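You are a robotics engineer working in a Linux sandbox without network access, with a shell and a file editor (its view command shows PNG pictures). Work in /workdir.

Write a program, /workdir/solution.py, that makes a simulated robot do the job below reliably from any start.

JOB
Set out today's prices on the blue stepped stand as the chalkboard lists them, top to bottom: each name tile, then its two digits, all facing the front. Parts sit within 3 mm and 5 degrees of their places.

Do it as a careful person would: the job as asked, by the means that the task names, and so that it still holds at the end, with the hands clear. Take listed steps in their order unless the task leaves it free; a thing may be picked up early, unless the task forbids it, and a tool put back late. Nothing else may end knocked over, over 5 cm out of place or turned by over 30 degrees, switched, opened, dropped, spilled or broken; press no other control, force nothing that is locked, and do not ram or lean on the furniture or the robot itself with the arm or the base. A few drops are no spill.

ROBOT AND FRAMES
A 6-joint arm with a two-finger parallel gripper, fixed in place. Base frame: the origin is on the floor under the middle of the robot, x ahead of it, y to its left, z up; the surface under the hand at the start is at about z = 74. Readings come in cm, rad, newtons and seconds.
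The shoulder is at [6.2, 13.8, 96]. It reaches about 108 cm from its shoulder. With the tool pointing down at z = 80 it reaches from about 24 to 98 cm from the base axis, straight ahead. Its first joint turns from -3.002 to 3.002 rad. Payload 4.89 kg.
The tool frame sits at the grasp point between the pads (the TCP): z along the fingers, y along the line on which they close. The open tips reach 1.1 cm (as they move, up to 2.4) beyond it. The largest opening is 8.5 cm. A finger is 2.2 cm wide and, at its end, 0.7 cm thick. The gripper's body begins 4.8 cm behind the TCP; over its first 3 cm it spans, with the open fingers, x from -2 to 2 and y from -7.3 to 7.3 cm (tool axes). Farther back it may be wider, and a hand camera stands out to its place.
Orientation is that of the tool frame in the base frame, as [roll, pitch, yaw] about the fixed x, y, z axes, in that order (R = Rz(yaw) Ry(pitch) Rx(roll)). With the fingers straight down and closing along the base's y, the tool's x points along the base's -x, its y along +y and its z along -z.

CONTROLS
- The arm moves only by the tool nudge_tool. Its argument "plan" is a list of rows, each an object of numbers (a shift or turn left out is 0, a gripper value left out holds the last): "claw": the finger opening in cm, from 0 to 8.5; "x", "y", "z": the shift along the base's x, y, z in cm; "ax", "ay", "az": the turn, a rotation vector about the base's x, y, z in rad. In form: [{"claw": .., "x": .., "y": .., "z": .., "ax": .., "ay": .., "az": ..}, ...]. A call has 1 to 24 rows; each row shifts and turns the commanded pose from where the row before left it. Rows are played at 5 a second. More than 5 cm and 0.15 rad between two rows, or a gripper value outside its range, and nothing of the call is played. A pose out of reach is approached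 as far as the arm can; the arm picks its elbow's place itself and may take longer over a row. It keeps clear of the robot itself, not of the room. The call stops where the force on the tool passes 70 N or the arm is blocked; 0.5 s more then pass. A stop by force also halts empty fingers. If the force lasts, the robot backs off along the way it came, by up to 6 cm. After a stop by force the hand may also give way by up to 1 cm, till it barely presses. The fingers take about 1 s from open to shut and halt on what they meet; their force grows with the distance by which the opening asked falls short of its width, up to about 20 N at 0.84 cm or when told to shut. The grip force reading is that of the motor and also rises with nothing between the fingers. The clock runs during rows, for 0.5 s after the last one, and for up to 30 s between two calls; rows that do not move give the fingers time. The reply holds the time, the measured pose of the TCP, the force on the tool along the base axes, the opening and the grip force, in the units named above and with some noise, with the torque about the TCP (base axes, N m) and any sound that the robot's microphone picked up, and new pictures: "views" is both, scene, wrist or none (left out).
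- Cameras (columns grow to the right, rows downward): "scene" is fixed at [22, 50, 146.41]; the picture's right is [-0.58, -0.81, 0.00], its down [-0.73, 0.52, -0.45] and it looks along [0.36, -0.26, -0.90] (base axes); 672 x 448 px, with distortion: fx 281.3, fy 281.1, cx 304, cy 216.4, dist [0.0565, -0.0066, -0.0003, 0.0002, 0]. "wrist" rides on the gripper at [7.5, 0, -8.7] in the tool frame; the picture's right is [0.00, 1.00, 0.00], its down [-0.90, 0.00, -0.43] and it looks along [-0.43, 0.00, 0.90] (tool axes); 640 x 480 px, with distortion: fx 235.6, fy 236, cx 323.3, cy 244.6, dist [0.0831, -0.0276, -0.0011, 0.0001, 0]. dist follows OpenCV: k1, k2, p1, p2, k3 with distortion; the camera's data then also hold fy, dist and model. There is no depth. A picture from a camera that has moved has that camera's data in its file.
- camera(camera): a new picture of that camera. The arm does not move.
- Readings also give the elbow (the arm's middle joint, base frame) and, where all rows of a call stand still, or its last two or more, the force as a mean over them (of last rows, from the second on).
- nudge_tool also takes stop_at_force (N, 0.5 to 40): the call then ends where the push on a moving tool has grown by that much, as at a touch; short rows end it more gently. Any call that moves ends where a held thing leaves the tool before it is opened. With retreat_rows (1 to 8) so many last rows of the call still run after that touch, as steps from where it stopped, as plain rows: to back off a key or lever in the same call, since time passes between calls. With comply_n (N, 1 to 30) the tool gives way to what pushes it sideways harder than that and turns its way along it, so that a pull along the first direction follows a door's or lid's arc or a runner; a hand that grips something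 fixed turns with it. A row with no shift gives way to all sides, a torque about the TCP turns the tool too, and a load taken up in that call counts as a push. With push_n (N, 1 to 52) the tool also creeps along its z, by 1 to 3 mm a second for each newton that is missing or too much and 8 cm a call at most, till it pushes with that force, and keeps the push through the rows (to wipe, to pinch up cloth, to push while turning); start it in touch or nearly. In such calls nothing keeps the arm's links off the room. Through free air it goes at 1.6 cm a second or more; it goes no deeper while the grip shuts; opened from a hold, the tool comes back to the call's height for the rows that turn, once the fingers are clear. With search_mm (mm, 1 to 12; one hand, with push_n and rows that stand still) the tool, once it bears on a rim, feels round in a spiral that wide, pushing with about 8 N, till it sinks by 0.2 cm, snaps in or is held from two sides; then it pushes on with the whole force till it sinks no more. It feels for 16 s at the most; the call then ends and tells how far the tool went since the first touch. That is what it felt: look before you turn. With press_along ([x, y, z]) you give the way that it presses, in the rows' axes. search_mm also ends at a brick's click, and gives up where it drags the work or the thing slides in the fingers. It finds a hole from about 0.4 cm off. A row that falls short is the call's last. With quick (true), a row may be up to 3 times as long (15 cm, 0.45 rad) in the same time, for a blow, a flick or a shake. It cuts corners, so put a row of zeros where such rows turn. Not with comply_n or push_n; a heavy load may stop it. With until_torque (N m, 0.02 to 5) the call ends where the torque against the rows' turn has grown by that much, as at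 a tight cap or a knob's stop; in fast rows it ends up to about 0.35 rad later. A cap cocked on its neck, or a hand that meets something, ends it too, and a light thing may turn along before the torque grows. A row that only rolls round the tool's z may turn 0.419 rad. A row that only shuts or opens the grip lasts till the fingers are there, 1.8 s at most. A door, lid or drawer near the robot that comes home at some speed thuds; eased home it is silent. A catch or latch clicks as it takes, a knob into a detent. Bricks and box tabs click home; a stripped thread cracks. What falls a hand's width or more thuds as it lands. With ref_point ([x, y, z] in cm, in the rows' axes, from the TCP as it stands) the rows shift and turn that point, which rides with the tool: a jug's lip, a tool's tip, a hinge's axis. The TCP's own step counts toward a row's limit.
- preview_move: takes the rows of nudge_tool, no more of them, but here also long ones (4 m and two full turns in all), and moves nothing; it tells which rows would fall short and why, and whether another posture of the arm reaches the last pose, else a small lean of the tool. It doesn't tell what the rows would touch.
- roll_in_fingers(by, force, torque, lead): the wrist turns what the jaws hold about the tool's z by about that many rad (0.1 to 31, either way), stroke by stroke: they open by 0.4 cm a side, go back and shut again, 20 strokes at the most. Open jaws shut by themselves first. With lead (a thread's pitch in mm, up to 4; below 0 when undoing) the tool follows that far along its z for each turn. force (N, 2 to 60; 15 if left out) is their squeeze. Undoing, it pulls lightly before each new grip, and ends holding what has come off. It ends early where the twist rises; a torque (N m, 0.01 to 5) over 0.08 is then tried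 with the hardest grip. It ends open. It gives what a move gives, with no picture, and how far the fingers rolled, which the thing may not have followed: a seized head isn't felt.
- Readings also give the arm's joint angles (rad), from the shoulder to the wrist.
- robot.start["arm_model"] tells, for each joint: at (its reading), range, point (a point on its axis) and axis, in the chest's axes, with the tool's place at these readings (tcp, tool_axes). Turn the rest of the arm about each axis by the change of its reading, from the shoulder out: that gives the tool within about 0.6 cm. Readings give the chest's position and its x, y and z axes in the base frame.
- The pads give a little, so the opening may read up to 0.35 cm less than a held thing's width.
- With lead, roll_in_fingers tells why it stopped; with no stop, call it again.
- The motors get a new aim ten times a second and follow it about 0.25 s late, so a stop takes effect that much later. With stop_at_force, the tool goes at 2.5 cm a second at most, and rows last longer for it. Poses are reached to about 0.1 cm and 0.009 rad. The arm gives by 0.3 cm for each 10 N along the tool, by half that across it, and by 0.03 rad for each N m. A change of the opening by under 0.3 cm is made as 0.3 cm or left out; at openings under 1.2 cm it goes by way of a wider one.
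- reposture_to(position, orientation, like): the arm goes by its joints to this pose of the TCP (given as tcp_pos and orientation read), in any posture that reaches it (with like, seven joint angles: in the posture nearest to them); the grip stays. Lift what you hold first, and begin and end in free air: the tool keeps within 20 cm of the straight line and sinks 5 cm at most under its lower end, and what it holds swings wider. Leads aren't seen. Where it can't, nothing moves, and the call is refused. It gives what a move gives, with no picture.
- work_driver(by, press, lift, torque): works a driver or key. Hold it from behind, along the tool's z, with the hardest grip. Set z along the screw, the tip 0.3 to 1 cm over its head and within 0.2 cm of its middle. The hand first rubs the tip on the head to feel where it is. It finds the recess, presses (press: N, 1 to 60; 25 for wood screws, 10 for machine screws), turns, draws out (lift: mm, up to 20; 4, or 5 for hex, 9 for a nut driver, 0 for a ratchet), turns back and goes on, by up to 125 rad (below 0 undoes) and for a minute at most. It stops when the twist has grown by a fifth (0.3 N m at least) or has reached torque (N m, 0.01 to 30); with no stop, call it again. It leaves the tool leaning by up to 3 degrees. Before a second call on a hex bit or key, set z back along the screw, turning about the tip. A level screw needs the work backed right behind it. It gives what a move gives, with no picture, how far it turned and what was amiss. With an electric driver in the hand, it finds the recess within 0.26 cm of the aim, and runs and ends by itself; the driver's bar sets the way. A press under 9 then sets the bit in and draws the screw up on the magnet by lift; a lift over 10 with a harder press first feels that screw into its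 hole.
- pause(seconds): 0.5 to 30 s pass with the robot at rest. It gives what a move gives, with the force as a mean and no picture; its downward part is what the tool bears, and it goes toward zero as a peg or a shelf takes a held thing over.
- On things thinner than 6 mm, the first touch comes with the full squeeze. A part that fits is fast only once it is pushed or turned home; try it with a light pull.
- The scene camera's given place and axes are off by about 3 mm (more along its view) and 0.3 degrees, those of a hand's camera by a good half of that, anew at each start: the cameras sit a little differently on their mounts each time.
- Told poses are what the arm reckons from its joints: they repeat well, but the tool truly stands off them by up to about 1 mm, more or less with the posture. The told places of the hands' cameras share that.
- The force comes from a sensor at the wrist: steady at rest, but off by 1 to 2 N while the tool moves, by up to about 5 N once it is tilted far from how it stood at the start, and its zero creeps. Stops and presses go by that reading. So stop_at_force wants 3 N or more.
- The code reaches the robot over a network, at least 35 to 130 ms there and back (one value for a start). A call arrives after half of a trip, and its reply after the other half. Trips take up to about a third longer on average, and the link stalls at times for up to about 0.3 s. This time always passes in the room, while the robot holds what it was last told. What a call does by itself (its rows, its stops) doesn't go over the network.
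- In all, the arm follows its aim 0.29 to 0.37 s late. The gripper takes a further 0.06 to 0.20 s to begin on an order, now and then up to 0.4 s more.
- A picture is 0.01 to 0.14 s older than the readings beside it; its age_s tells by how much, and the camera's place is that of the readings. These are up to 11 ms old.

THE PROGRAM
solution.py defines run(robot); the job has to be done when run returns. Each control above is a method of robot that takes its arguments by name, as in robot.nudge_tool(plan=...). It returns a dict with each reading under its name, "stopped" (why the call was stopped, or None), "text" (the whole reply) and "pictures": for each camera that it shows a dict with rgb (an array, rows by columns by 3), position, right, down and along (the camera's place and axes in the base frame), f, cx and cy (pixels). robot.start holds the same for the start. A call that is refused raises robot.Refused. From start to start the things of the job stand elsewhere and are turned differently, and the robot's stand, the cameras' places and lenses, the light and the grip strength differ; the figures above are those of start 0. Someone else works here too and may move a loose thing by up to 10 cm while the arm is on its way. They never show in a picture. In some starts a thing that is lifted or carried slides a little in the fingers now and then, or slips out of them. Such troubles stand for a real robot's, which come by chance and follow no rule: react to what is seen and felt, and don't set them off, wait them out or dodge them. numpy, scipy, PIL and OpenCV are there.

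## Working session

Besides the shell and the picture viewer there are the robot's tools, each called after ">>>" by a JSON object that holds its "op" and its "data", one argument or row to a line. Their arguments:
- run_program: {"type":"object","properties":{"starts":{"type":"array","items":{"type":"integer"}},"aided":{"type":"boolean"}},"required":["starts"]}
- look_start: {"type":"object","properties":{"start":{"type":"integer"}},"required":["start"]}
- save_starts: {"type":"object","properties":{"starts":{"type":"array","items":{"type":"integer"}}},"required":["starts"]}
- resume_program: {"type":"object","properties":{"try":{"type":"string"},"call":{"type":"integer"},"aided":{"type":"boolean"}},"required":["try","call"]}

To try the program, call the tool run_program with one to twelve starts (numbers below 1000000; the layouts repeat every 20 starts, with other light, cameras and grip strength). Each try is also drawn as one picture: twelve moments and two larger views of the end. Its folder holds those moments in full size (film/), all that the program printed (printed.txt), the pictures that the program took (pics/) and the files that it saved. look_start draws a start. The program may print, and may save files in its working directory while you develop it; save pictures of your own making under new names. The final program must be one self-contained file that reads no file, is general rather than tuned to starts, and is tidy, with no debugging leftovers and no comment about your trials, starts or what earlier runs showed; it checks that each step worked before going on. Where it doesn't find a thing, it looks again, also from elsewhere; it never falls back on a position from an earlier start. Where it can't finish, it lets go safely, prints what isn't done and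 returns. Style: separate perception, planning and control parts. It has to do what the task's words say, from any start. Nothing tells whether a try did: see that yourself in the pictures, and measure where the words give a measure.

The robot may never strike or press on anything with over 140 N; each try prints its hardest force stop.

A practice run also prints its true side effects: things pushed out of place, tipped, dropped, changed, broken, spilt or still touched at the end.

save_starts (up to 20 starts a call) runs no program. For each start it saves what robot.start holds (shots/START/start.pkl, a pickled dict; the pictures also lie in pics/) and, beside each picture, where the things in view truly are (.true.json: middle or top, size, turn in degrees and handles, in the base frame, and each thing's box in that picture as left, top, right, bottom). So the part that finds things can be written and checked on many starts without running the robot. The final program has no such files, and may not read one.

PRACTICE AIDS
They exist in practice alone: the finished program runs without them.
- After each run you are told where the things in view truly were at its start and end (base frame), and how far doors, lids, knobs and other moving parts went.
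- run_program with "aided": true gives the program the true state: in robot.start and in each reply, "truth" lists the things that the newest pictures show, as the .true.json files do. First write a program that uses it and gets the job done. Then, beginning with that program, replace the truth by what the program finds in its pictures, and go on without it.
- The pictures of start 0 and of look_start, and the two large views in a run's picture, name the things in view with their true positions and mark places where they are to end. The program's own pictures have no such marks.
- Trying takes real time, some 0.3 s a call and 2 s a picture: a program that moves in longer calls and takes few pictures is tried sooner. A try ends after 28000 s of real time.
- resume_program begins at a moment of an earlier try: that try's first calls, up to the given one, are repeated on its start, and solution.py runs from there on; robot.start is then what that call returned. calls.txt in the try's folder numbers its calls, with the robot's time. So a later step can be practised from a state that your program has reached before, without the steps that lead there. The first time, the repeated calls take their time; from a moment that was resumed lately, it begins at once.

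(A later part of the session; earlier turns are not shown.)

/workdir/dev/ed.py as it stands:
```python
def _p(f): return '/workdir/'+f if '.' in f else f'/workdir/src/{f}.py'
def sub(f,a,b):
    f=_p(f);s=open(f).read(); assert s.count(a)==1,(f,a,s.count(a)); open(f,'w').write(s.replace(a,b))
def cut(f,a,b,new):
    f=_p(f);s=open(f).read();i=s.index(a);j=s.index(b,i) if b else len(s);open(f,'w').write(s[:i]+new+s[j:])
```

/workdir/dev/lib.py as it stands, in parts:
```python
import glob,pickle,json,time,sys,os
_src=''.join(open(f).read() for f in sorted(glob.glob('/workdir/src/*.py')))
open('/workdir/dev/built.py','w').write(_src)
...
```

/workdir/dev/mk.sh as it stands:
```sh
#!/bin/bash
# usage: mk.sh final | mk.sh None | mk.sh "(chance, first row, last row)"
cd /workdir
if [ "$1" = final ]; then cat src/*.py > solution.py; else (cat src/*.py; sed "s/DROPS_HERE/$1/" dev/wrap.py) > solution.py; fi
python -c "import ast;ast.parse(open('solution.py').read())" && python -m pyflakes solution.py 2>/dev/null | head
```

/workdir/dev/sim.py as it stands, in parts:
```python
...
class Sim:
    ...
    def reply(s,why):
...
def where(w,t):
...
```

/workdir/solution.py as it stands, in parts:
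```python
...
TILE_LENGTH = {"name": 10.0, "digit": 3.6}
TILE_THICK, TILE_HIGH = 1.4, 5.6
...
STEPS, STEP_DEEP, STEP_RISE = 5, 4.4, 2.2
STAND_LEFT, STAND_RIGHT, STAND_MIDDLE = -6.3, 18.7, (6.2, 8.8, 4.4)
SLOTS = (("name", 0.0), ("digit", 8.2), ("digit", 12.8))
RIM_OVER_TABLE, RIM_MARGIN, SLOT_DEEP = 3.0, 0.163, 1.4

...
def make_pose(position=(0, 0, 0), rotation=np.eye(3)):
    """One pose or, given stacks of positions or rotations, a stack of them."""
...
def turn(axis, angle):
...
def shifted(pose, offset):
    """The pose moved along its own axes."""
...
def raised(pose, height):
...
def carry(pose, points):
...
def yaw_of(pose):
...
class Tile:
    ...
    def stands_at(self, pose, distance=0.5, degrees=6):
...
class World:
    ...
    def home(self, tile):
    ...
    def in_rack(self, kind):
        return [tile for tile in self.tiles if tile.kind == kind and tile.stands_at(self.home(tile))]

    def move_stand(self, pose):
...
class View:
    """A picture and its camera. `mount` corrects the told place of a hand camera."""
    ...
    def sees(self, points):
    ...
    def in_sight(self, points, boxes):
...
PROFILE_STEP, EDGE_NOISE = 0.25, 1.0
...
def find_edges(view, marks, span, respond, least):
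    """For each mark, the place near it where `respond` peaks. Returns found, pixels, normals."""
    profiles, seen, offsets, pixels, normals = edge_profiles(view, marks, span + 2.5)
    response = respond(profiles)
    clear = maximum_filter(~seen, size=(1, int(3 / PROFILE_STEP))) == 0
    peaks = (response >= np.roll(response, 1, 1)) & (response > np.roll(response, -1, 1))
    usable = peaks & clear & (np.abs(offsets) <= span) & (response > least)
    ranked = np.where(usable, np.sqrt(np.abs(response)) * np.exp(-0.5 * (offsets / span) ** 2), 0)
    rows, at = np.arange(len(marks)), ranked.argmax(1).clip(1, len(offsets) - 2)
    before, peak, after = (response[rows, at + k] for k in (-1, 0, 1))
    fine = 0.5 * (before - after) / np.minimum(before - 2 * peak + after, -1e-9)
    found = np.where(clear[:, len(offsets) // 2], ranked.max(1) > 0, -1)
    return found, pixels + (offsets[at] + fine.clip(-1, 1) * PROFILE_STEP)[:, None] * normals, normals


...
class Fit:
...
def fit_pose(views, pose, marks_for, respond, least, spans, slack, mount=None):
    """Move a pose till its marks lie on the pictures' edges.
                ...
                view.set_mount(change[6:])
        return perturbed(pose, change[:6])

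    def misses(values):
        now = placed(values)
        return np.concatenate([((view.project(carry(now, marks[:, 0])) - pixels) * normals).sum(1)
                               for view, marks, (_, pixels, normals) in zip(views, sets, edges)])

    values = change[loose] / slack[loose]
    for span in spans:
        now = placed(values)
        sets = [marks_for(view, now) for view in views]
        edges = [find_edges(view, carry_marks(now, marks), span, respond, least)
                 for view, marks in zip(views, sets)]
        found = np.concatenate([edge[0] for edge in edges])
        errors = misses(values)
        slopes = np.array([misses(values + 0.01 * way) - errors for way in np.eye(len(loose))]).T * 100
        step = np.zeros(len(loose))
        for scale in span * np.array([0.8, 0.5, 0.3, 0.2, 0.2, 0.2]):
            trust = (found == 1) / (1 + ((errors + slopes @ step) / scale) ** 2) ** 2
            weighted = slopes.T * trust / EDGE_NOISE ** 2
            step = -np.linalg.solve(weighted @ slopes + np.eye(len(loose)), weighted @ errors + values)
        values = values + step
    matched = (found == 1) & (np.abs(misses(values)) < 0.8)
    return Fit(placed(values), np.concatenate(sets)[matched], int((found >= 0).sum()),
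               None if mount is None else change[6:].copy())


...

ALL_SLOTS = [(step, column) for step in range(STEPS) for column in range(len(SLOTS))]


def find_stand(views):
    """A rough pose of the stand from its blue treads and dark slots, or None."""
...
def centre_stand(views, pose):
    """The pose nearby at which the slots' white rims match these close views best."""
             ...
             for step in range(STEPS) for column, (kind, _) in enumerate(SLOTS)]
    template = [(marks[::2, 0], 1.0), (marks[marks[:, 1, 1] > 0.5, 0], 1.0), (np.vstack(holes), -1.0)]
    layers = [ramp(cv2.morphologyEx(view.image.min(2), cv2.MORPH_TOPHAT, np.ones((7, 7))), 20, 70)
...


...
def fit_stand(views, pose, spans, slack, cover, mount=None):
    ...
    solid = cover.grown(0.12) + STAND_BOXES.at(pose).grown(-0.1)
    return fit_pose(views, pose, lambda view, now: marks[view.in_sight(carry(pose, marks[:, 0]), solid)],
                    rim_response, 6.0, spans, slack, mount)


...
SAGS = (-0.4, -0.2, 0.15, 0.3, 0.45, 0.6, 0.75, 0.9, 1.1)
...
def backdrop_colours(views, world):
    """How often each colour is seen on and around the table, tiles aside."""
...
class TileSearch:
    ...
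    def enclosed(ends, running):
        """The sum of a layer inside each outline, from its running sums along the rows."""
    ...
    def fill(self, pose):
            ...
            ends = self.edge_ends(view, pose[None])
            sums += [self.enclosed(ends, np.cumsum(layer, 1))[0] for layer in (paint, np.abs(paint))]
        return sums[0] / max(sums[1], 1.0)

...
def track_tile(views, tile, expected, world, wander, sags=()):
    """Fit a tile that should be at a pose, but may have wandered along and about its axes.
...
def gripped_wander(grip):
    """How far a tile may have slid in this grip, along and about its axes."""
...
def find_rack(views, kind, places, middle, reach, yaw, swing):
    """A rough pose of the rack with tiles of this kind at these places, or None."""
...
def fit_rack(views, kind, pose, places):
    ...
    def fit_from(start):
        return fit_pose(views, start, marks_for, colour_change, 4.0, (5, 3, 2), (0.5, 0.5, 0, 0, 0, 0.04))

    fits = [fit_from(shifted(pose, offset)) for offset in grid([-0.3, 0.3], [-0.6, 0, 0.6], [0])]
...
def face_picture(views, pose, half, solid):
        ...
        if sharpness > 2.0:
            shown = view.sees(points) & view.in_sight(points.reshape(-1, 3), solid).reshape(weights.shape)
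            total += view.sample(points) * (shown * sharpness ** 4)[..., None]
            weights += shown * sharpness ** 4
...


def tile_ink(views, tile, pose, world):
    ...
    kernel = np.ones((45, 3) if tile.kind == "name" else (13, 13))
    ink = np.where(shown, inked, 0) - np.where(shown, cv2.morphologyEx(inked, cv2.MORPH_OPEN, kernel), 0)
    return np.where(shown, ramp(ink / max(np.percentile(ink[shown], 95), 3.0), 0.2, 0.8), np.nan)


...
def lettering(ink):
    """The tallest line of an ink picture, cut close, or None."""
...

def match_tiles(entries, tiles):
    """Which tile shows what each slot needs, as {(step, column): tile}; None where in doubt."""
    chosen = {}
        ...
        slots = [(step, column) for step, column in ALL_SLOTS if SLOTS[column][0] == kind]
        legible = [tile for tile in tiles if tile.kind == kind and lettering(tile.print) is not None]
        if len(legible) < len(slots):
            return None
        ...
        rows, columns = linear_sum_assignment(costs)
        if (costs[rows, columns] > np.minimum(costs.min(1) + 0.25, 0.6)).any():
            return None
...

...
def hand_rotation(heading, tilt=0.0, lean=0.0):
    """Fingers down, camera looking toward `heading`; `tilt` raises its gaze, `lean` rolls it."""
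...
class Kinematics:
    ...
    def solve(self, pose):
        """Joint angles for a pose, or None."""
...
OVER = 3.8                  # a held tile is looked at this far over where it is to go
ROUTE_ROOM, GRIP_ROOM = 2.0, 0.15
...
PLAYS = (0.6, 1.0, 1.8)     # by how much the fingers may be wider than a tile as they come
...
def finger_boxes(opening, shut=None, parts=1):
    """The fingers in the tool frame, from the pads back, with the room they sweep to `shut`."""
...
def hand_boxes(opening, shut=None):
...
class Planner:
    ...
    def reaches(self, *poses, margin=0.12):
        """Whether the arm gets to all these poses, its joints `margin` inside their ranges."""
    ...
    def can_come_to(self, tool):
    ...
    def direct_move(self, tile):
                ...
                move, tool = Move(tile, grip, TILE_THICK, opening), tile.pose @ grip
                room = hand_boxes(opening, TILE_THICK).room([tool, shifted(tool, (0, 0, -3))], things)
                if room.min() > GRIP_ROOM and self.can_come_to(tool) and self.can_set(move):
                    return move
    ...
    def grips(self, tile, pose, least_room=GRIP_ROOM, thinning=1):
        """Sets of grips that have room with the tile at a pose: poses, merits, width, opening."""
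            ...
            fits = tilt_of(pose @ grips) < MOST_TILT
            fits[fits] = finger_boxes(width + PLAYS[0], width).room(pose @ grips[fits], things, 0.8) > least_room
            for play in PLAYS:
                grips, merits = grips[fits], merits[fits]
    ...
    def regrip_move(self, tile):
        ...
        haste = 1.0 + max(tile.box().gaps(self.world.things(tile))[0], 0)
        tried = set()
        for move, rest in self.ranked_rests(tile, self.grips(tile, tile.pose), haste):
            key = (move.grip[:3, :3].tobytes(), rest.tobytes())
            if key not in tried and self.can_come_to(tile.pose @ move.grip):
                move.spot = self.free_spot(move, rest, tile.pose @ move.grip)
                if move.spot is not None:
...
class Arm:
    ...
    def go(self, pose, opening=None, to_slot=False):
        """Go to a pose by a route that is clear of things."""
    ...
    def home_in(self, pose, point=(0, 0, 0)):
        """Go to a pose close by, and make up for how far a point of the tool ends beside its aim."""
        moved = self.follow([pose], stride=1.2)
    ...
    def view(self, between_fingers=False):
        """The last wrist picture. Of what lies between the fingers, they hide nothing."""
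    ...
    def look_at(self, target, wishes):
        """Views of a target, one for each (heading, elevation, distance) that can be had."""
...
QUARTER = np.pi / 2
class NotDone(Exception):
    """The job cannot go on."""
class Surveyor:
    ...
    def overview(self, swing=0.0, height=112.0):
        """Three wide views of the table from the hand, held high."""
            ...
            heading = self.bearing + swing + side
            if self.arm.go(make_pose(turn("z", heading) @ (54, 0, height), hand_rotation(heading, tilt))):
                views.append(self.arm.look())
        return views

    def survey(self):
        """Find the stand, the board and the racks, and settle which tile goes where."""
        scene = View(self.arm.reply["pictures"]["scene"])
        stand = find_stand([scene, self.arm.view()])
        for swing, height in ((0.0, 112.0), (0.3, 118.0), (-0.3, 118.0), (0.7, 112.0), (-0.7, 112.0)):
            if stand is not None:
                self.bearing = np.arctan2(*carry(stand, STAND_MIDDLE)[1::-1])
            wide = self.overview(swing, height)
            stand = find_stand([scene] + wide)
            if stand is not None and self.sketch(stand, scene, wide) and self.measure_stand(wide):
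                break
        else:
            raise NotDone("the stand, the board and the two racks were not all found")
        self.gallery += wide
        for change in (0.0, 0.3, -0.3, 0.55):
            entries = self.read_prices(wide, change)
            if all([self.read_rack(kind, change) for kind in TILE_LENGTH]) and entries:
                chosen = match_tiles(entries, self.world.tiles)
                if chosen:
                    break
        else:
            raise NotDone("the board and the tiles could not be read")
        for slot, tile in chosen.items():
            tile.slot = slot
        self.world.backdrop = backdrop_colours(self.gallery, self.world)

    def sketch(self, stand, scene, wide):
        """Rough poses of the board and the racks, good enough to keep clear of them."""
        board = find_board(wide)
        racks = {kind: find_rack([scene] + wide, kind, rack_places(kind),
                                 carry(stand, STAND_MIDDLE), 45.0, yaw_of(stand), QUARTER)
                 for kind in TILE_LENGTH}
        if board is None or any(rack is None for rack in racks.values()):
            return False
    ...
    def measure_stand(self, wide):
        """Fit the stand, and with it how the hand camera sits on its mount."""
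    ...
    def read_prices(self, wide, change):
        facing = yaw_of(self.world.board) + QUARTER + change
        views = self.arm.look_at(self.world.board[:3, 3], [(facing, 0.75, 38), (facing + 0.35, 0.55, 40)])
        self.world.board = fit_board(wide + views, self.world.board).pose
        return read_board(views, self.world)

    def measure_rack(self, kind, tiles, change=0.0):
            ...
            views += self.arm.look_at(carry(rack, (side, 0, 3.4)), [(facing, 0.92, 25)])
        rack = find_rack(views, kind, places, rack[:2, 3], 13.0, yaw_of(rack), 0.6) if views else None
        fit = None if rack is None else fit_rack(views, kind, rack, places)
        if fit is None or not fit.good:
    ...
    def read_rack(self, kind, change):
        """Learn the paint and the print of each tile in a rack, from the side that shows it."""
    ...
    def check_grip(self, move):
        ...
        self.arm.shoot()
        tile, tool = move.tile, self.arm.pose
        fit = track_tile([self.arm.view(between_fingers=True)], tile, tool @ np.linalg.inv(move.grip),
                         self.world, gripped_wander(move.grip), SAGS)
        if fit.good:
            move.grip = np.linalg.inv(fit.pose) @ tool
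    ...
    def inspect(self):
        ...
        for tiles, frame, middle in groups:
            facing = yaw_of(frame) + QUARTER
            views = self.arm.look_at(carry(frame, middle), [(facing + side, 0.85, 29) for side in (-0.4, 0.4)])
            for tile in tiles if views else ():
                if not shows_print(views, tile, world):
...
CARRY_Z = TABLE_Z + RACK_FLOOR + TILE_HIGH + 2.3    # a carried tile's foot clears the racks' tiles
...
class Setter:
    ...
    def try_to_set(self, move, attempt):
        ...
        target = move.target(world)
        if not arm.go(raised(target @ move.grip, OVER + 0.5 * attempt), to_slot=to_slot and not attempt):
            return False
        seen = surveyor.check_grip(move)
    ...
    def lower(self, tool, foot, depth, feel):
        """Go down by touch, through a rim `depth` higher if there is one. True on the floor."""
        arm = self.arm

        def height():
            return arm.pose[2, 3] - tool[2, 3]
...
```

```bash
cd /workdir/dev && python - <<'E'
from ed import *
sub('15_world','''        return [tile for tile in self.tiles if tile.kind == kind and tile.stands_at(self.home(tile))]''',
'''        return [tile for tile in self.tiles
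                if tile.kind == kind and tile.stands_at(self.home(tile))]''')
sub('20_views','''    return found, pixels + (offsets[at] + fine.clip(-1, 1) * PROFILE_STEP)[:, None] * normals, normals''',
'''    shifts = offsets[at] + fine.clip(-1, 1) * PROFILE_STEP
    return found, pixels + shifts[:, None] * normals, normals''')
sub('20_views','''    """For each mark, the place near it where `respond` peaks. Returns found, pixels, normals."""''',
'''    """For each mark, the place near it where `respond` peaks.

    Returns for each mark whether an edge is there (1), none (0) or the place is unseen (-1),
    the edge's pixel and its normal.
    """''')
sub('20_views','''        slopes = np.array([misses(values + 0.01 * way) - errors for way in np.eye(len(loose))]).T * 100
        step = np.zeros(len(loose))''','''        slopes = np.array([misses(values + 0.01 * way) - errors for way in ways]).T * 100
        step = np.zeros(len(loose))''')
sub('20_views','''            step = -np.linalg.solve(weighted @ slopes + np.eye(len(loose)), weighted @ errors + values)''',
'''            step = -np.linalg.solve(weighted @ slopes + ways, weighted @ errors + values)''')
sub('20_views','''    values = change[loose] / slack[loose]
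''','''    values, ways = change[loose] / slack[loose], np.eye(len(loose))
''')
sub('30_fixtures','''    template = [(marks[::2, 0], 1.0), (marks[marks[:, 1, 1] > 0.5, 0], 1.0), (np.vstack(holes), -1.0)]''',
'''    ends = marks[marks[:, 1, 1] > 0.5]
    template = [(marks[::2, 0], 1.0), (ends[:, 0], 1.0), (np.vstack(holes), -1.0)]''')
sub('30_fixtures','''    return fit_pose(views, pose, lambda view, now: marks[view.in_sight(carry(pose, marks[:, 0]), solid)],
''','''    points = carry(pose, marks[:, 0])
    return fit_pose(views, pose, lambda view, now: marks[view.in_sight(points, solid)],
''')
sub('30_fixtures','''

ALL_SLOTS = [(step, column) for step in range(STEPS) for column in range(len(SLOTS))]
''','')
sub('10_base','''RIM_OVER_TABLE, RIM_MARGIN''','''ALL_SLOTS = list(product(range(STEPS), range(len(SLOTS))))
RIM_OVER_TABLE, RIM_MARGIN''')
sub('40_tiles','''            sums += [self.enclosed(ends, np.cumsum(layer, 1))[0] for layer in (paint, np.abs(paint))]''',
'''            sums += [self.enclosed(ends, np.cumsum(layer, 1))[0] for layer in (paint, abs(paint))]''')
sub('45_racks','''        return fit_pose(views, start, marks_for, colour_change, 4.0, (5, 3, 2), (0.5, 0.5, 0, 0, 0, 0.04))''',
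'''        return fit_pose(views, start, marks_for, colour_change, 4.0, (5, 3, 2),
                        (0.5, 0.5, 0, 0, 0, 0.04))''')
sub('50_reading','''            shown = view.sees(points) & view.in_sight(points.reshape(-1, 3), solid).reshape(weights.shape)
''','''            in_sight = view.in_sight(points.reshape(-1, 3), solid).reshape(weights.shape)
            shown = view.sees(points) & in_sight
''')
sub('50_reading','''    ink = np.where(shown, inked, 0) - np.where(shown, cv2.morphologyEx(inked, cv2.MORPH_OPEN, kernel), 0)
''','''    ground = cv2.morphologyEx(inked, cv2.MORPH_OPEN, kernel)
    ink = np.where(shown, inked, 0) - np.where(shown, ground, 0)
''')
sub('50_reading','''        legible = [tile for tile in tiles if tile.kind == kind and lettering(tile.print) is not None]''',
'''        legible = [tile for tile in tiles
                   if tile.kind == kind and lettering(tile.print) is not None]''')
sub('50_reading','''def match_tiles(entries, tiles):''','''def match_tiles(entries, tiles, most_difference):''')
sub('50_reading','''np.minimum(costs.min(1) + 0.25, 0.6)''','''np.minimum(costs.min(1) + 0.25, most_difference)''')
sub('65_plan','''                room = hand_boxes(opening, TILE_THICK).room([tool, shifted(tool, (0, 0, -3))], things)
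''','''                hand = hand_boxes(opening, TILE_THICK)
                room = hand.room([tool, shifted(tool, (0, 0, -3))], things)
''')
sub('65_plan','''            fits[fits] = finger_boxes(width + PLAYS[0], width).room(pose @ grips[fits], things, 0.8) > least_room
''','''            pads = finger_boxes(width + PLAYS[0], width)
            fits[fits] = pads.room(pose @ grips[fits], things, 0.8) > least_room
''')
sub('65_plan','''        tried = set()
        for tool in tools[np.argsort(-scores)][room[np.argsort(-scores)] > GRIP_ROOM]:
            key = tool[:3, :3].tobytes()
            if key not in tried and self.can_come_to(tool) and self.reaches(make_pose(shift) @ tool):
''','''        order, tried = np.argsort(-scores), set()
        for tool in tools[order[room[order] > GRIP_ROOM]]:
            key, end = tool[:3, :3].tobytes(), make_pose(shift) @ tool
            if key not in tried and self.can_come_to(tool) and self.reaches(end):
''')
sub('70_ctl','''"""Go to a pose close by, and make up for how far a point of the tool ends beside its aim."""''',
'''"""Go to a pose close by, and correct what a point of the tool then lies beside its aim."""''')
sub('80_survey','''            if self.arm.go(make_pose(turn("z", heading) @ (54, 0, height), hand_rotation(heading, tilt))):
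''','''            pose = make_pose(turn("z", heading) @ (54, 0, height), hand_rotation(heading, tilt))
            if self.arm.go(pose):
''')
cut('80_survey','    def survey(self):','    def sketch(','''    def survey(self):
        """Find the stand, the board and the racks, and settle which tile goes where."""
        wide = self.find_fixtures()
        self.gallery += wide
        for slot, tile in self.choose_tiles(wide).items():
            tile.slot = slot
        self.world.backdrop = backdrop_colours(self.gallery, self.world)

    def find_fixtures(self):
        """Look over the table, from ever other places, till all is found. Returns those views."""
        scene = View(self.arm.reply["pictures"]["scene"])
        stand = find_stand([scene, self.arm.view()])
        for swing, height in ((0.0, 112), (0.3, 118), (-0.3, 118), (0.7, 112), (-0.7, 112)):
            if stand is not None:
                self.bearing = np.arctan2(*carry(stand, STAND_MIDDLE)[1::-1])
            wide = self.overview(swing, height)
            stand = find_stand([scene] + wide)
            if stand is not None and self.sketch(stand, scene, wide) and self.measure_stand(wide):
                return wide
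        raise NotDone("the stand, the board and the two racks were not all found")

    def choose_tiles(self, wide):
        """Read the board and the tiles, from ever other sides, till each slot has its tile."""
        for change, most_difference in ((0.0, 0.6), (0.3, 0.6), (-0.3, 0.65), (0.55, 0.75)):
            entries = self.read_prices(wide, change)
            racks_read = [self.read_rack(kind, change) for kind in TILE_LENGTH]
            if entries and all(racks_read):
                chosen = match_tiles(entries, self.world.tiles, most_difference)
                if chosen:
                    return chosen
        raise NotDone("the board and the tiles could not be read")

''')
sub('80_survey','''        views = self.arm.look_at(self.world.board[:3, 3], [(facing, 0.75, 38), (facing + 0.35, 0.55, 40)])
''','''        views = self.arm.look_at(self.world.board[:3, 3],
                                 [(facing, 0.75, 38), (facing + 0.35, 0.55, 40)])
''')
sub('80_survey','''        rack = find_rack(views, kind, places, rack[:2, 3], 13.0, yaw_of(rack), 0.6) if views else None
''','''        if not views:
            return None
        rack = find_rack(views, kind, places, rack[:2, 3], 13.0, yaw_of(rack), 0.6)
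''')
sub('80_survey','''        tile, tool = move.tile, self.arm.pose
        fit = track_tile([self.arm.view(between_fingers=True)], tile, tool @ np.linalg.inv(move.grip),
                         self.world, gripped_wander(move.grip), SAGS)
''','''        tile, tool, view = move.tile, self.arm.pose, self.arm.view(between_fingers=True)
        fit = track_tile([view], tile, tool @ np.linalg.inv(move.grip), self.world,
                         gripped_wander(move.grip), SAGS)
''')
sub('80_survey','''            facing = yaw_of(frame) + QUARTER
            views = self.arm.look_at(carry(frame, middle), [(facing + side, 0.85, 29) for side in (-0.4, 0.4)])
''','''            wishes = [(yaw_of(frame) + QUARTER + side, 0.85, 29) for side in (-0.4, 0.4)]
            views = self.arm.look_at(carry(frame, middle), wishes)
''')
sub('90_job','''        if not arm.go(raised(target @ move.grip, OVER + 0.5 * attempt), to_slot=to_slot and not attempt):
''','''        over = raised(target @ move.grip, OVER + 0.5 * attempt)
        if not arm.go(over, to_slot=to_slot and not attempt):
''')
sub('90_job','''        arm = self.arm
        arm.go(make_pose((*carry(self.world.stand, (6, -14, 0))[:2], CARRY_Z + 10), arm.aim[:3, :3]))
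''','''        arm, before_stand = self.arm, carry(self.world.stand, (6, -14, 0))
        arm.go(make_pose((*before_stand[:2], CARRY_Z + 10), arm.aim[:3, :3]))
''')
import glob,re
fs=sorted(glob.glob('/workdir/src/*.py'))
for i,f in enumerate(fs):
    s=open(f).read().strip('\n')+'\n'
    s=re.sub(r'\n{4,}','\n\n\n',s)
    open(f,'w').write(('\n\n' if i else '')+s)
E
cd /workdir; awk 'length>100{print FILENAME":"FNR": "length}' src/*.py; dev/mk.sh final; python -m pycodestyle --max-line-length=100 solution.py 2>&1 | head; grep -n "^# [A-Z]" solution.py | head -40; grep -n "def slate_pose" -B1 -A3 solution.py; sed -n 1,30p dev/sim.py | cut -c1-200
```

```text
python3.13: No module named pycodestyle
18:# What the things and the hand look like
26:# A rack's origin is on the table under its middle.
31:# The stand's origin is the middle of the rim of its lowest name slot.
38:# The board's origin is the middle of its slate.
68:# Geometry
233:# The world as far as it is known
334:# Perception: pictures, pose search and edge fitting
585:# Perception: the stand
643:# Perception: the board
686:# Perception: tiles
1005:# Perception: the racks
1060:# Perception: reading the board and the tiles
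1219:# Planning: reach
1330:# Planning: routes, viewpoints and grips
1344:# The ways a tile can rest on the table, and how many regrips each is from standing upright.
1725:# Control: the arm
1836:# Control: looking around
2070:# Control: handling the tiles
2240:# The job
157-
158:def slate_pose(board):
159-    """The slate's own frame: its face is the plane y = 0."""
160-    return board @ make_pose(rotation=turn("x", -BOARD_LEAN))
161-
"""my own rough physics stand-in, for testing planner + control logic with ideal perception"""
import os,sys;os.chdir('/workdir');sys.path.insert(0,'/workdir/dev')
from t20 import *
import mujoco
def q(p): x=Rotation.from_matrix(p[:3,:3]).as_quat();return np.r_[x[3],x[:3]]
def S(v): return ' '.join(f'{x:.6f}' for x in np.ravel(v))
def geoms(B,extra=''): return ''.join(f'<geom type="box" pos="{S(p[:3,3]/100)}" quat="{S(q(p))}" size="{S(h/100)}" {extra}/>' for p,h in zip(B.poses,B.halves))
def stand_boxes():
    L=[];c=.16
    for s in range(5):
        y,z=s*4.4,s*2.2;w=.7+c
        L+=[((-6.3,y-2.2,-3),(18.7,y+2.2,z-1.4)),((-6.3,y-2.2,z-1.4),(18.7,y-w,z)),((-6.3,y+w,z-1.4),(18.7,y+2.2,z))]
        L+=[((a,y-w,z-1.4),(b,y+w,z)) for a,b in((-6.3,-5-c),(5+c,6.4-c),(10+c,11-c),(14.6+c,18.7))]
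    return Boxes.spanning(L)
class Sim:
    Refused=KeyError
    def __init__(s,i,w,rnd):
        s.w,s.rnd=w,rnd;st=start(i);s.aim=tool_pose(st);s.claw=8.5;s.t=0;s.slip=None;s.maxf=0;s.held=None;s.calls=0;s.log=[]
        mu=rnd.uniform(.4,.6)
        x=f'<mujoco><option timestep="0.003" integrator="implicitfast" cone="elliptic" impratio="5"/><default><geom friction="{mu} .005 .0001" solref="0.007 {rnd.uniform(.4,1)}" density="650"/></defau
        x+=geoms(stand_boxes().at(w.stand),'rgba="0 .2 .8 1"')+geoms(BOARD_BOXES.at(w.board))
        for k,p in w.racks.items(): x+=geoms(RACK_BOXES.at(p),'rgba=".4 .25 .1 1"')
        for n,t in enumerate(w.tiles): x+=f'<body name="t{n}" pos="{S(t.pose[:3,3]/100)}" quat="{S(q(t.pose))}"><freejoint/><geom name="t{n}" type="box" size="{S(t.half/100)}"/></body>'
        hx='contype="2" conaffinity="1" group="1"'
        x+=f'<body name="m" mocap="true" pos="{S(s.aim[:3,3]/100)}" quat="{S(q(s.aim))}"/><body name="hand" gravcomp="1" pos="{S(s.aim[:3,3]/100)}" quat="{S(q(s.aim))}"><freejoint/><inertial pos="0 0 
        for k,side in enumerate((-1,1)):
            x+=f'<body name="f{k}" gravcomp="1"><joint name="y{k}" type="slide" axis="0 {side} 0" range="0 .0425" damping="120" armature=".5"/><joint name="z{k}" type="slide" axis="0 0 1" damping="100
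            x+=geoms(Boxes.spanning([((-1.1,0,-3.8),(1.1,side*.72,0))]),hx+f' name="pad{k}" priority="1" condim="4" friction=".9 .004 .0001"')
            x+=geoms(Boxes.spanning([((-1.8,side*.2,-6.4),(1.8,side*1.4,-4)),((-1.2,side*.2,-5.9),(1.2,side*3.1,-4.7))]),hx)+'</body>'
        x+='</body></worldbody><equality><weld body1="m" body2="hand" solref="0.025 1" solimp=".95 .95 .001"/><joint joint1="y0" joint2="y1" solref=".007 1"/></equality><actuator>'
```

```bash
cd /workdir && OMP_NUM_THREADS=1 timeout 500 python dev/sim.py 900 912 2>&1 | tail -4; dev/mk.sh None; tail -3 solution.py
```

```text
12 drops 10 ok 12 maxf>20 [] moves [0 3 3 2 0 1 1 1 0 0 0 0 0 0 1]
            _pk.dump(spy.log,open('log.pkl','wb'))
            _pk.dump(dict(stand=w.stand,board=w.board,racks=w.racks,backdrop=w.backdrop,mount=_S['arm'].mount,tiles=[dict(t.__dict__,paint=None if t.paint is None else t.paint.astype(np.float32)) for t in w.tiles]),open('world.pkl','wb'))
    print(''.join(open('out.txt').readlines()[-2:])[:400])
```

>>> {"op": "run_program", "data": {
  "starts": [15,16,17,20,21,22,23,24,25,26]
}}

```text
start 15: the program ran to its end; ended at 525 s after 316 calls; force stops 0; side effects: none; picture: runs/016_start15/film.png
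truly, at the start (base frame, cm): lime name tile middle [40.1, 67.4, 77.4], turned -39.0 degrees; orange name tile middle [50.2, 59.2, 77.4], turned -39.0 degrees; tomato name tile middle [44.5, 72.9, 77.4], turned -39.0 degrees; onion name tile middle [54.6, 64.7, 77.4], turned -39.0 degrees; cassava name tile middle [59.0, 70.1, 77.4], turned -39.0 degrees; number five tile middle [74.3, 13.5, 77.4], turned -61.0 degrees; number three tile middle [77.5, 7.7, 77.4], turned -61.0 degrees; number zero tile middle [80.6, 1.9, 77.4], turned -61.0 degrees; number eight tile middle [83.8, -3.9, 77.4], turned -61.0 degrees; number two tile middle [80.4, 16.9, 77.4], turned -61.0 degrees; number five tile middle [83.6, 11.1, 77.4], turned -61.0 degrees; number seven tile middle [86.8, 5.3, 77.4], turned -61.0 degrees; number eight tile middle [90.0, -0.5, 77.4], turned -61.0 degrees; number four tile middle [89.7, 14.5, 77.4], turned -61.0 degrees; number five tile middle [92.9, 8.7, 77.4], turned -61.0 degrees
truly, at the end (base frame, cm): lime name tile middle [62.0, 42.4, 82.8], turned -45.0 degrees; orange name tile middle [55.8, 36.2, 78.4], turned -45.0 degrees; tomato name tile middle [68.1, 48.7, 87.2], turned -45.0 degrees; onion name tile middle [58.9, 39.3, 80.6], turned -45.0 degrees; cassava name tile middle [65.0, 45.6, 85.0], turned -45.0 degrees; number five tile middle [64.6, 33.5, 80.6], turned -45.0 degrees; number three tile middle [61.6, 30.4, 78.4], turned -45.0 degrees; number zero tile middle [70.9, 33.4, 82.8], turned -45.0 degrees; number eight tile middle [73.9, 42.9, 87.2], turned -45.0 degrees; number two tile middle [74.2, 36.5, 85.0], turned -45.0 degrees; number five tile middle [77.2, 39.6, 87.2], turned -45.0 degrees; number seven tile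 middle [67.7, 36.7, 82.8], turned -45.0 degrees; number eight tile middle [67.9, 30.3, 80.6], turned -45.0 degrees; number four tile middle [70.9, 39.7, 85.0], turned -45.0 degrees; number five tile middle [64.8, 27.1, 78.4], turned -45.0 degrees
The prices are set out.
END clock 525.0 calls 317

start 16: the program ran to its end; ended at 552 s after 315 calls; force stops 0; side effects: none; picture: runs/016_start16/film.png
truly, at the start (base frame, cm): lime name tile middle [24.4, 78.5, 77.4], turned -75.0 degrees; orange name tile middle [27.7, 65.9, 77.4], turned -75.0 degrees; tomato name tile middle [31.2, 80.3, 77.4], turned -75.0 degrees; onion name tile middle [34.5, 67.7, 77.4], turned -75.0 degrees; cassava name tile middle [41.2, 69.5, 77.4], turned -75.0 degrees; number five tile middle [66.1, 22.9, 77.4], turned -44.0 degrees; number three tile middle [70.8, 18.3, 77.4], turned -44.0 degrees; number zero tile middle [75.5, 13.7, 77.4], turned -44.0 degrees; number eight tile middle [80.3, 9.1, 77.4], turned -44.0 degrees; number two tile middle [71.0, 27.9, 77.4], turned -44.0 degrees; number five tile middle [75.7, 23.3, 77.4], turned -44.0 degrees; number seven tile middle [80.4, 18.7, 77.4], turned -44.0 degrees; number eight tile middle [85.2, 14.1, 77.4], turned -44.0 degrees; number four tile middle [80.6, 28.3, 77.4], turned -44.0 degrees; number five tile middle [85.3, 23.7, 77.4], turned -44.0 degrees; produce tile rack middle [32.8, 74.0, 74.8], turned -75.0 degrees
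truly, at the end (base frame, cm): lime name tile middle [47.8, 49.5, 82.8], turned -45.0 degrees; orange name tile middle [41.6, 43.3, 78.4], turned -45.0 degrees; tomato name tile middle [54.0, 55.8, 87.2], turned -45.0 degrees; onion name tile middle [44.7, 46.3, 80.6], turned -45.0 degrees; cassava name tile middle [50.9, 52.6, 85.0], turned -45.0 degrees; number five tile middle [63.1, 46.6, 87.2], turned -45.0 degrees; number three tile middle [47.4, 37.4, 78.4], turned -45.0 degrees; number zero tile middle [56.9, 40.4, 82.8], turned -45.0 degrees; number eight tile middle [59.8, 50.0, 87.2], turned -45.0 degrees; number two tile middle [60.0, 43.6, 85.0], turned -45.0 degrees; number five tile middle [50.5, 40.6, 80.6], turned -45.0 degrees; number seven tile middle [53.6, 43.7, 82.8], turned -45.0 degrees; number eight tile middle [53.7, 37.4, 80.6], turned -45.0 degrees; number four tile middle [56.7, 46.8, 85.0], turned -45.0 degrees; number five tile middle [50.7, 34.2, 78.4], turned -45.0 degrees; produce tile rack middle [32.8, 74.0, 74.8], turned -75.0 degrees
The prices are set out.
END clock 552.0 calls 316

start 17: the program ran to its end; ended at 549 s after 318 calls; force stops 0; side effects: none; picture: runs/016_start17/film.png
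truly, at the start (base frame, cm): lime name tile middle [43.8, 65.1, 77.4], turned -37.0 degrees; orange name tile middle [54.1, 57.3, 77.4], turned -37.0 degrees; tomato name tile middle [48.0, 70.7, 77.4], turned -37.0 degrees; onion name tile middle [58.4, 62.9, 77.4], turned -37.0 degrees; cassava name tile middle [62.6, 68.5, 77.4], turned -37.0 degrees; number five tile middle [66.7, 11.0, 77.4], turned -45.0 degrees; number three tile middle [71.3, 6.3, 77.4], turned -45.0 degrees; number zero tile middle [76.0, 1.6, 77.4], turned -45.0 degrees; number eight tile middle [80.6, -3.0, 77.4], turned -45.0 degrees; number two tile middle [71.6, 15.9, 77.4], turned -45.0 degrees; number five tile middle [76.3, 11.3, 77.4], turned -45.0 degrees; number seven tile middle [80.9, 6.6, 77.4], turned -45.0 degrees; number eight tile middle [85.6, 1.9, 77.4], turned -45.0 degrees; number four tile middle [81.3, 16.2, 77.4], turned -45.0 degrees; number five tile middle [85.9, 11.5, 77.4], turned -45.0 degrees; number one tile middle [76.6, 20.9, 77.4], turned -45.0 degrees
truly, at the end (base frame, cm): lime name tile middle [61.9, 42.5, 82.8], turned -45.0 degrees; orange name tile middle [55.7, 36.2, 78.4], turned -45.0 degrees; tomato name tile middle [68.1, 48.6, 87.2], turned -45.0 degrees; onion name tile middle [58.8, 39.3, 80.6], turned -45.0 degrees; cassava name tile middle [65.0, 45.6, 85.0], turned -45.0 degrees; number five tile middle [64.8, 27.1, 78.4], turned -45.0 degrees; number three tile middle [61.5, 30.3, 78.4], turned -45.0 degrees; number zero tile middle [71.0, 33.3, 82.8], turned -45.0 degrees; number eight tile middle [74.0, 42.9, 87.2], turned -45.0 degrees; number two tile middle [74.1, 36.5, 85.0], turned -45.0 degrees; number five tile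 middle [77.2, 39.6, 87.2], turned -45.0 degrees; number seven tile middle [67.7, 36.7, 82.8], turned -45.0 degrees; number eight tile middle [67.9, 30.3, 80.6], turned -45.0 degrees; number four tile middle [70.9, 39.7, 85.0], turned -45.0 degrees; number five tile middle [64.7, 33.5, 80.6], turned -45.0 degrees; number one tile middle [76.6, 20.9, 77.4], turned -45.0 degrees
The prices are set out.
END clock 548.8 calls 319

start 20: the program ran to its end; ended at 521 s after 316 calls; force stops 0; side effects: none; picture: runs/016_start20/film.png
truly, at the start (base frame, cm): lime name tile middle [35.7, 71.3, 77.4], turned -54.0 degrees; orange name tile middle [43.3, 60.7, 77.4], turned -54.0 degrees; tomato name tile middle [41.4, 75.3, 77.4], turned -54.0 degrees; onion name tile middle [49.0, 64.8, 77.4], turned -54.0 degrees; cassava name tile middle [54.7, 68.8, 77.4], turned -54.0 degrees; number five tile middle [54.7, 9.0, 77.4], turned -14.0 degrees; number three tile middle [61.1, 7.4, 77.4], turned -14.0 degrees; number zero tile middle [67.4, 5.7, 77.4], turned -14.0 degrees; number eight tile middle [73.8, 4.1, 77.4], turned -14.0 degrees; number two tile middle [56.4, 15.8, 77.4], turned -14.0 degrees; number five tile middle [62.8, 14.2, 77.4], turned -14.0 degrees; number seven tile middle [69.2, 12.5, 77.4], turned -14.0 degrees; number eight tile middle [75.6, 10.9, 77.4], turned -14.0 degrees; number four tile middle [64.5, 20.9, 77.4], turned -14.0 degrees; number five tile middle [70.9, 19.3, 77.4], turned -14.0 degrees; number one tile middle [58.2, 22.6, 77.4], turned -14.0 degrees
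truly, at the end (base frame, cm): lime name tile middle [51.4, 46.0, 82.8], turned -45.0 degrees; orange name tile middle [45.1, 39.7, 78.4], turned -45.0 degrees; tomato name tile middle [57.6, 52.1, 87.2], turned -45.0 degrees; onion name tile middle [48.3, 42.9, 80.6], turned -45.0 degrees; cassava name tile middle [54.5, 49.1, 85.0], turned -45.0 degrees; number five tile middle [54.0, 37.1, 80.6], turned -45.0 degrees; number three tile middle [50.9, 33.9, 78.4], turned -45.0 degrees; number zero tile middle [60.4, 36.9, 82.8], turned -45.0 degrees; number eight tile middle [57.3, 33.8, 80.6], turned -45.0 degrees; number two tile middle [63.5, 40.0, 85.0], turned -45.0 degrees; number five tile middle [54.2, 30.6, 78.4], turned -45.0 degrees; number seven tile middle [57.2, 40.2, 82.8], turned -46.0 degrees; number eight tile middle [63.4, 46.4, 87.2], turned -45.0 degrees; number four tile middle [60.3, 43.3, 85.0], turned -45.0 degrees; number five tile middle [66.6, 43.1, 87.2], turned -45.0 degrees; number one tile middle [58.2, 22.6, 77.4], turned -14.0 degrees
The prices are set out.
END clock 520.9 calls 317

start 21: the program ran to its end; ended at 596 s after 371 calls; force stops 0; side effects: none; picture: runs/016_start21/film.png
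truly, at the start (base frame, cm): lime name tile middle [57.9, 22.3, 77.4], turned -82.0 degrees; orange name tile middle [59.7, 9.4, 77.4], turned -82.0 degrees; tomato name tile middle [64.8, 23.3, 77.4], turned -82.0 degrees; onion name tile middle [66.6, 10.4, 77.4], turned -82.0 degrees; cassava name tile middle [73.6, 11.4, 77.4], turned -82.0 degrees; number five tile middle [51.0, -31.3, 77.4], turned -111.0 degrees; number three tile middle [48.7, -37.5, 77.4], turned -111.0 degrees; number zero tile middle [46.4, -43.7, 77.4], turned -111.0 degrees; number eight tile middle [44.0, -49.8, 77.4], turned -111.0 degrees; number two tile middle [57.6, -33.8, 77.4], turned -111.0 degrees; number five tile middle [55.2, -40.0, 77.4], turned -111.0 degrees; number seven tile middle [52.9, -46.1, 77.4], turned -111.0 degrees; number eight tile middle [50.6, -52.3, 77.4], turned -111.0 degrees; number four tile middle [61.8, -42.4, 77.4], turned -111.0 degrees; number five tile middle [59.5, -48.6, 77.4], turned -111.0 degrees; produce tile rack middle [65.7, 16.9, 74.8], turned -82.0 degrees
truly, at the end (base frame, cm): lime name tile middle [63.8, -8.9, 82.8], turned -90.0 degrees; orange name tile middle [55.0, -8.9, 78.4], turned -90.0 degrees; tomato name tile middle [72.6, -8.9, 87.2], turned -90.0 degrees; onion name tile middle [59.4, -8.9, 80.6], turned -90.0 degrees; cassava name tile middle [68.2, -8.8, 85.0], turned -90.0 degrees; number five tile middle [72.6, -21.6, 87.2], turned -90.0 degrees; number three tile middle [55.0, -17.0, 78.4], turned -90.0 degrees; number zero tile middle [63.8, -21.7, 82.8], turned -90.0 degrees; number eight tile middle [72.6, -17.0, 87.2], turned -90.0 degrees; number two tile middle [68.2, -21.7, 85.0], turned -90.0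 degrees; number five tile middle [55.0, -21.7, 78.4], turned -90.0 degrees; number seven tile middle [63.8, -17.1, 82.8], turned -90.0 degrees; number eight tile middle [59.4, -21.6, 80.6], turned -90.0 degrees; number four tile middle [68.2, -17.0, 85.0], turned -90.0 degrees; number five tile middle [59.3, -17.0, 80.6], turned -90.0 degrees; produce tile rack middle [65.7, 16.9, 74.8], turned -82.0 degrees
The prices are set out.
END clock 595.7 calls 372

start 22: the program ran to its end; ended at 637 s after 359 calls; force stops 0; side effects: none; picture: runs/016_start22/film.png
truly, at the start (base frame, cm): lime name tile middle [33.4, 59.9, 77.4], turned -36.0 degrees; orange name tile middle [44.0, 52.4, 77.4], turned -36.0 degrees; tomato name tile middle [37.5, 65.6, 77.4], turned -36.0 degrees; onion name tile middle [48.1, 58.1, 77.4], turned -36.0 degrees; cassava name tile middle [52.1, 63.7, 77.4], turned -36.0 degrees; number five tile middle [60.9, 9.1, 77.4], turned -23.0 degrees; number three tile middle [66.9, 6.6, 77.4], turned -23.0 degrees; number zero tile middle [73.0, 4.0, 77.4], turned -23.0 degrees; number eight tile middle [79.1, 1.4, 77.4], turned -23.0 degrees; number two tile middle [63.6, 15.6, 77.4], turned -23.0 degrees; number five tile middle [69.7, 13.0, 77.4], turned -23.0 degrees; number seven tile middle [75.7, 10.4, 77.4], turned -23.0 degrees; number eight tile middle [81.8, 7.8, 77.4], turned -23.0 degrees; number four tile middle [72.4, 19.4, 77.4], turned -23.0 degrees; number five tile middle [78.5, 16.8, 77.4], turned -23.0 degrees; number one tile middle [66.3, 22.0, 77.4], turned -23.0 degrees
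truly, at the end (base frame, cm): lime name tile middle [54.9, 42.4, 82.8], turned -45.0 degrees; orange name tile middle [48.7, 36.2, 78.4], turned -45.0 degrees; tomato name tile middle [61.1, 48.7, 87.2], turned -45.0 degrees; onion name tile middle [51.8, 39.3, 80.6], turned -45.0 degrees; cassava name tile middle [58.0, 45.6, 85.0], turned -45.0 degrees; number five tile middle [57.7, 27.1, 78.4], turned -45.0 degrees; number three tile middle [54.5, 30.4, 78.4], turned -45.0 degrees; number zero tile middle [63.9, 33.4, 82.8], turned -45.0 degrees; number eight tile middle [60.8, 30.3, 80.6], turned -45.0 degrees; number two tile middle [67.0, 36.6, 85.0], turned -45.0 degrees; number five tile middle [57.6, 33.6, 80.6], turned -45.0 degrees; number seven tile middle [60.7, 36.7, 82.8], turned -45.0 degrees; number eight tile middle [66.9, 42.9, 87.2], turned -45.0 degrees; number four tile middle [63.7, 39.8, 85.0], turned -45.0 degrees; number five tile middle [70.1, 39.7, 87.2], turned -45.0 degrees; number one tile middle [66.3, 22.0, 77.4], turned -23.0 degrees
The prices are set out.
END clock 637.4 calls 360

start 23: the program ran to its end; ended at 595 s after 342 calls; force stops 0; side effects: none; picture: runs/016_start23/film.png
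truly, at the start (base frame, cm): lime name tile middle [30.1, 51.7, 77.4], turned -47.0 degrees; orange name tile middle [39.0, 42.2, 77.4], turned -47.0 degrees; tomato name tile middle [35.3, 56.5, 77.4], turned -47.0 degrees; onion name tile middle [44.1, 46.9, 77.4], turned -47.0 degrees; cassava name tile middle [49.2, 51.7, 77.4], turned -47.0 degrees; number five tile middle [70.3, 12.9, 77.4], turned -77.0 degrees; number three tile middle [71.8, 6.5, 77.4], turned -77.0 degrees; number zero tile middle [73.4, 0.0, 77.4], turned -77.0 degrees; number eight tile middle [74.9, -6.4, 77.4], turned -77.0 degrees; number two tile middle [77.1, 14.5, 77.4], turned -77.0 degrees; number five tile middle [78.7, 8.1, 77.4], turned -77.0 degrees; number seven tile middle [80.2, 1.7, 77.4], turned -77.0 degrees; number eight tile middle [81.7, -4.8, 77.4], turned -77.0 degrees; number four tile middle [85.5, 9.7, 77.4], turned -77.0 degrees; number five tile middle [87.0, 3.3, 77.4], turned -77.0 degrees; number tile rack middle [79.4, 4.9, 74.8], turned -77.0 degrees
truly, at the end (base frame, cm): lime name tile middle [58.4, 38.9, 82.8], turned -45.0 degrees; orange name tile middle [52.1, 32.7, 78.4], turned -45.0 degrees; tomato name tile middle [64.6, 45.1, 87.2], turned -45.0 degrees; onion name tile middle [55.3, 35.8, 80.6], turned -44.0 degrees; cassava name tile middle [61.5, 42.0, 85.0], turned -45.0 degrees; number five tile middle [61.1, 30.0, 80.6], turned -45.0 degrees; number three tile middle [58.0, 26.8, 78.4], turned -45.0 degrees; number zero tile middle [67.5, 29.9, 82.8], turned -45.0 degrees; number eight tile middle [70.4, 39.4, 87.2], turned -45.0 degrees; number two tile middle [70.5, 33.0, 85.0], turned -45.0 degrees; number five tile middle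 [73.6, 36.1, 87.2], turned -45.0 degrees; number seven tile middle [64.1, 33.1, 82.8], turned -45.0 degrees; number eight tile middle [64.3, 26.7, 80.6], turned -45.0 degrees; number four tile middle [67.3, 36.3, 85.0], turned -45.0 degrees; number five tile middle [61.2, 23.6, 78.4], turned -45.0 degrees; number tile rack middle [79.4, 4.9, 74.8], turned -77.0 degrees
The prices are set out.
END clock 595.3 calls 343

start 24: the program ran to its end; ended at 604 s after 351 calls; force stops 0; side effects: none; picture: runs/016_start24/film.png
truly, at the start (base frame, cm): lime name tile middle [29.0, 59.7, 77.4], turned -58.0 degrees; orange name tile middle [35.8, 48.6, 77.4], turned -58.0 degrees; tomato name tile middle [35.0, 63.3, 77.4], turned -58.0 degrees; onion name tile middle [41.8, 52.3, 77.4], turned -58.0 degrees; cassava name tile middle [47.8, 55.9, 77.4], turned -58.0 degrees; number five tile middle [74.4, 18.2, 77.4], turned -52.0 degrees; number three tile middle [78.5, 13.0, 77.4], turned -52.0 degrees; number zero tile middle [82.5, 7.8, 77.4], turned -52.0 degrees; number eight tile middle [86.5, 2.5, 77.4], turned -52.0 degrees; number two tile middle [80.0, 22.5, 77.4], turned -52.0 degrees; number five tile middle [84.0, 17.3, 77.4], turned -52.0 degrees; number seven tile middle [88.0, 12.0, 77.4], turned -52.0 degrees; number eight tile middle [92.1, 6.8, 77.4], turned -52.0 degrees; number four tile middle [89.5, 21.6, 77.4], turned -52.0 degrees; number five tile middle [93.6, 16.3, 77.4], turned -52.0 degrees
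truly, at the end (base frame, cm): lime name tile middle [61.9, 42.4, 82.8], turned -45.0 degrees; orange name tile middle [55.8, 36.2, 78.4], turned -45.0 degrees; tomato name tile middle [68.2, 48.6, 87.2], turned -45.0 degrees; onion name tile middle [58.9, 39.3, 80.6], turned -45.0 degrees; cassava name tile middle [65.1, 45.5, 85.0], turned -45.0 degrees; number five tile middle [64.6, 33.5, 80.6], turned -45.0 degrees; number three tile middle [61.5, 30.4, 78.4], turned -45.0 degrees; number zero tile middle [71.0, 33.4, 82.8], turned -45.0 degrees; number eight tile middle [67.9, 30.2, 80.6], turned -45.0 degrees; number two tile middle [74.1, 36.5, 85.0], turned -45.0 degrees; number five tile middle [64.7, 27.1, 78.4], turned -45.0 degrees; number seven tile middle [67.7, 36.6, 82.8], turned -45.0 degrees; number eight tile middle [74.0, 42.9, 87.2], turned -45.0 degrees; number four tile middle [70.8, 39.8, 85.0], turned -45.0 degrees; number five tile middle [77.2, 39.6, 87.2], turned -46.0 degrees
The prices are set out.
END clock 603.9 calls 352

start 25: the program ran to its end; ended at 517 s after 313 calls; force stops 0; side effects: none; picture: runs/016_start25/film.png
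truly, at the start (base frame, cm): lime name tile middle [45.0, 10.2, 77.4], turned -76.0 degrees; orange name tile middle [48.2, -2.4, 77.4], turned -76.0 degrees; tomato name tile middle [51.8, 12.0, 77.4], turned -76.0 degrees; onion name tile middle [55.0, -0.6, 77.4], turned -76.0 degrees; cassava name tile middle [61.8, 1.1, 77.4], turned -76.0 degrees; number five tile middle [51.7, -42.9, 77.4], turned -97.0 degrees; number three tile middle [50.9, -49.5, 77.4], turned -97.0 degrees; number zero tile middle [50.0, -56.0, 77.4], turned -97.0 degrees; number eight tile middle [49.2, -62.6, 77.4], turned -97.0 degrees; number two tile middle [58.7, -43.8, 77.4], turned -97.0 degrees; number five tile middle [57.8, -50.3, 77.4], turned -97.0 degrees; number seven tile middle [57.0, -56.9, 77.4], turned -97.0 degrees; number eight tile middle [56.2, -63.4, 77.4], turned -97.0 degrees; number four tile middle [64.8, -51.2, 77.4], turned -97.0 degrees; number five tile middle [63.9, -57.8, 77.4], turned -97.0 degrees; produce tile rack middle [53.4, 5.7, 74.8], turned -76.0 degrees
truly, at the end (base frame, cm): lime name tile middle [63.9, -13.8, 82.8], turned -90.0 degrees; orange name tile middle [55.0, -13.8, 78.4], turned -90.0 degrees; tomato name tile middle [72.7, -13.9, 87.2], turned -90.0 degrees; onion name tile middle [59.5, -13.8, 80.6], turned -90.0 degrees; cassava name tile middle [68.2, -13.8, 85.0], turned -90.0 degrees; number five tile middle [59.4, -22.0, 80.6], turned -90.0 degrees; number three tile middle [55.0, -22.0, 78.4], turned -90.0 degrees; number zero tile middle [63.8, -26.6, 82.8], turned -90.0 degrees; number eight tile middle [72.6, -22.0, 87.2], turned -90.0 degrees; number two tile middle [68.2, -26.6, 85.0], turned -90.0 degrees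; number five tile middle [72.6, -26.6, 87.2], turned -90.0 degrees; number seven tile middle [63.8, -22.0, 82.8], turned -90.0 degrees; number eight tile middle [59.5, -26.6, 80.6], turned -90.0 degrees; number four tile middle [68.2, -22.0, 85.0], turned -90.0 degrees; number five tile middle [55.0, -26.6, 78.4], turned -90.0 degrees; produce tile rack middle [53.4, 5.7, 74.8], turned -76.0 degrees
The prices are set out.
END clock 516.9 calls 314

start 26: the program ran to its end; ended at 866 s after 496 calls; force stops 0; side effects: none; picture: runs/016_start26/film.png
truly, at the start (base frame, cm): lime name tile middle [65.7, 20.1, 77.4], turned -58.0 degrees; orange name tile middle [72.6, 9.1, 77.4], turned -58.0 degrees; tomato name tile middle [71.7, 23.8, 77.4], turned -58.0 degrees; onion name tile middle [78.5, 12.8, 77.4], turned -58.0 degrees; cassava name tile middle [84.5, 16.5, 77.4], turned -58.0 degrees; number five tile middle [46.3, -31.1, 77.4], turned -67.0 degrees; number three tile middle [48.8, -37.1, 77.4], turned -67.0 degrees; number zero tile middle [51.4, -43.2, 77.4], turned -67.0 degrees; number eight tile middle [53.9, -49.3, 77.4], turned -67.0 degrees; number two tile middle [52.8, -28.4, 77.4], turned -67.0 degrees; number five tile middle [55.3, -34.5, 77.4], turned -67.0 degrees; number seven tile middle [57.8, -40.5, 77.4], turned -67.0 degrees; number eight tile middle [60.4, -46.6, 77.4], turned -67.0 degrees; number four tile middle [61.8, -31.8, 77.4], turned -67.0 degrees; number five tile middle [64.3, -37.9, 77.4], turned -67.0 degrees; number one tile middle [59.2, -25.7, 77.4], turned -67.0 degrees
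truly, at the end (base frame, cm): lime name tile middle [63.8, -3.9, 82.8], turned -90.0 degrees; orange name tile middle [55.0, -3.9, 78.4], turned -90.0 degrees; tomato name tile middle [72.6, -3.9, 87.2], turned -90.0 degrees; onion name tile middle [59.4, -3.9, 80.6], turned -90.0 degrees; cassava name tile middle [68.2, -3.8, 85.0], turned -90.0 degrees; number five tile middle [55.0, -16.6, 78.4], turned -90.0 degrees; number three tile middle [55.0, -12.1, 78.4], turned -90.0 degrees; number zero tile middle [63.8, -16.7, 82.8], turned -91.0 degrees; number eight tile middle [72.6, -12.0, 87.2], turned -90.0 degrees; number two tile middle [68.2, -16.7, 85.0], turned -90.0 degrees; number five tile middle [59.4, -12.1, 80.6], turned -90.0 degrees; number seven tile middle [63.8, -12.0, 82.8], turned -90.0 degrees; number eight tile middle [59.4, -16.7, 80.6], turned -90.0 degrees; number four tile middle [68.2, -12.0, 85.0], turned -90.0 degrees; number five tile middle [72.6, -16.6, 87.2], turned -90.0 degrees; number one tile middle [59.2, -25.7, 77.4], turned -67.0 degrees
The prices are set out.
END clock 866.1 calls 497
```

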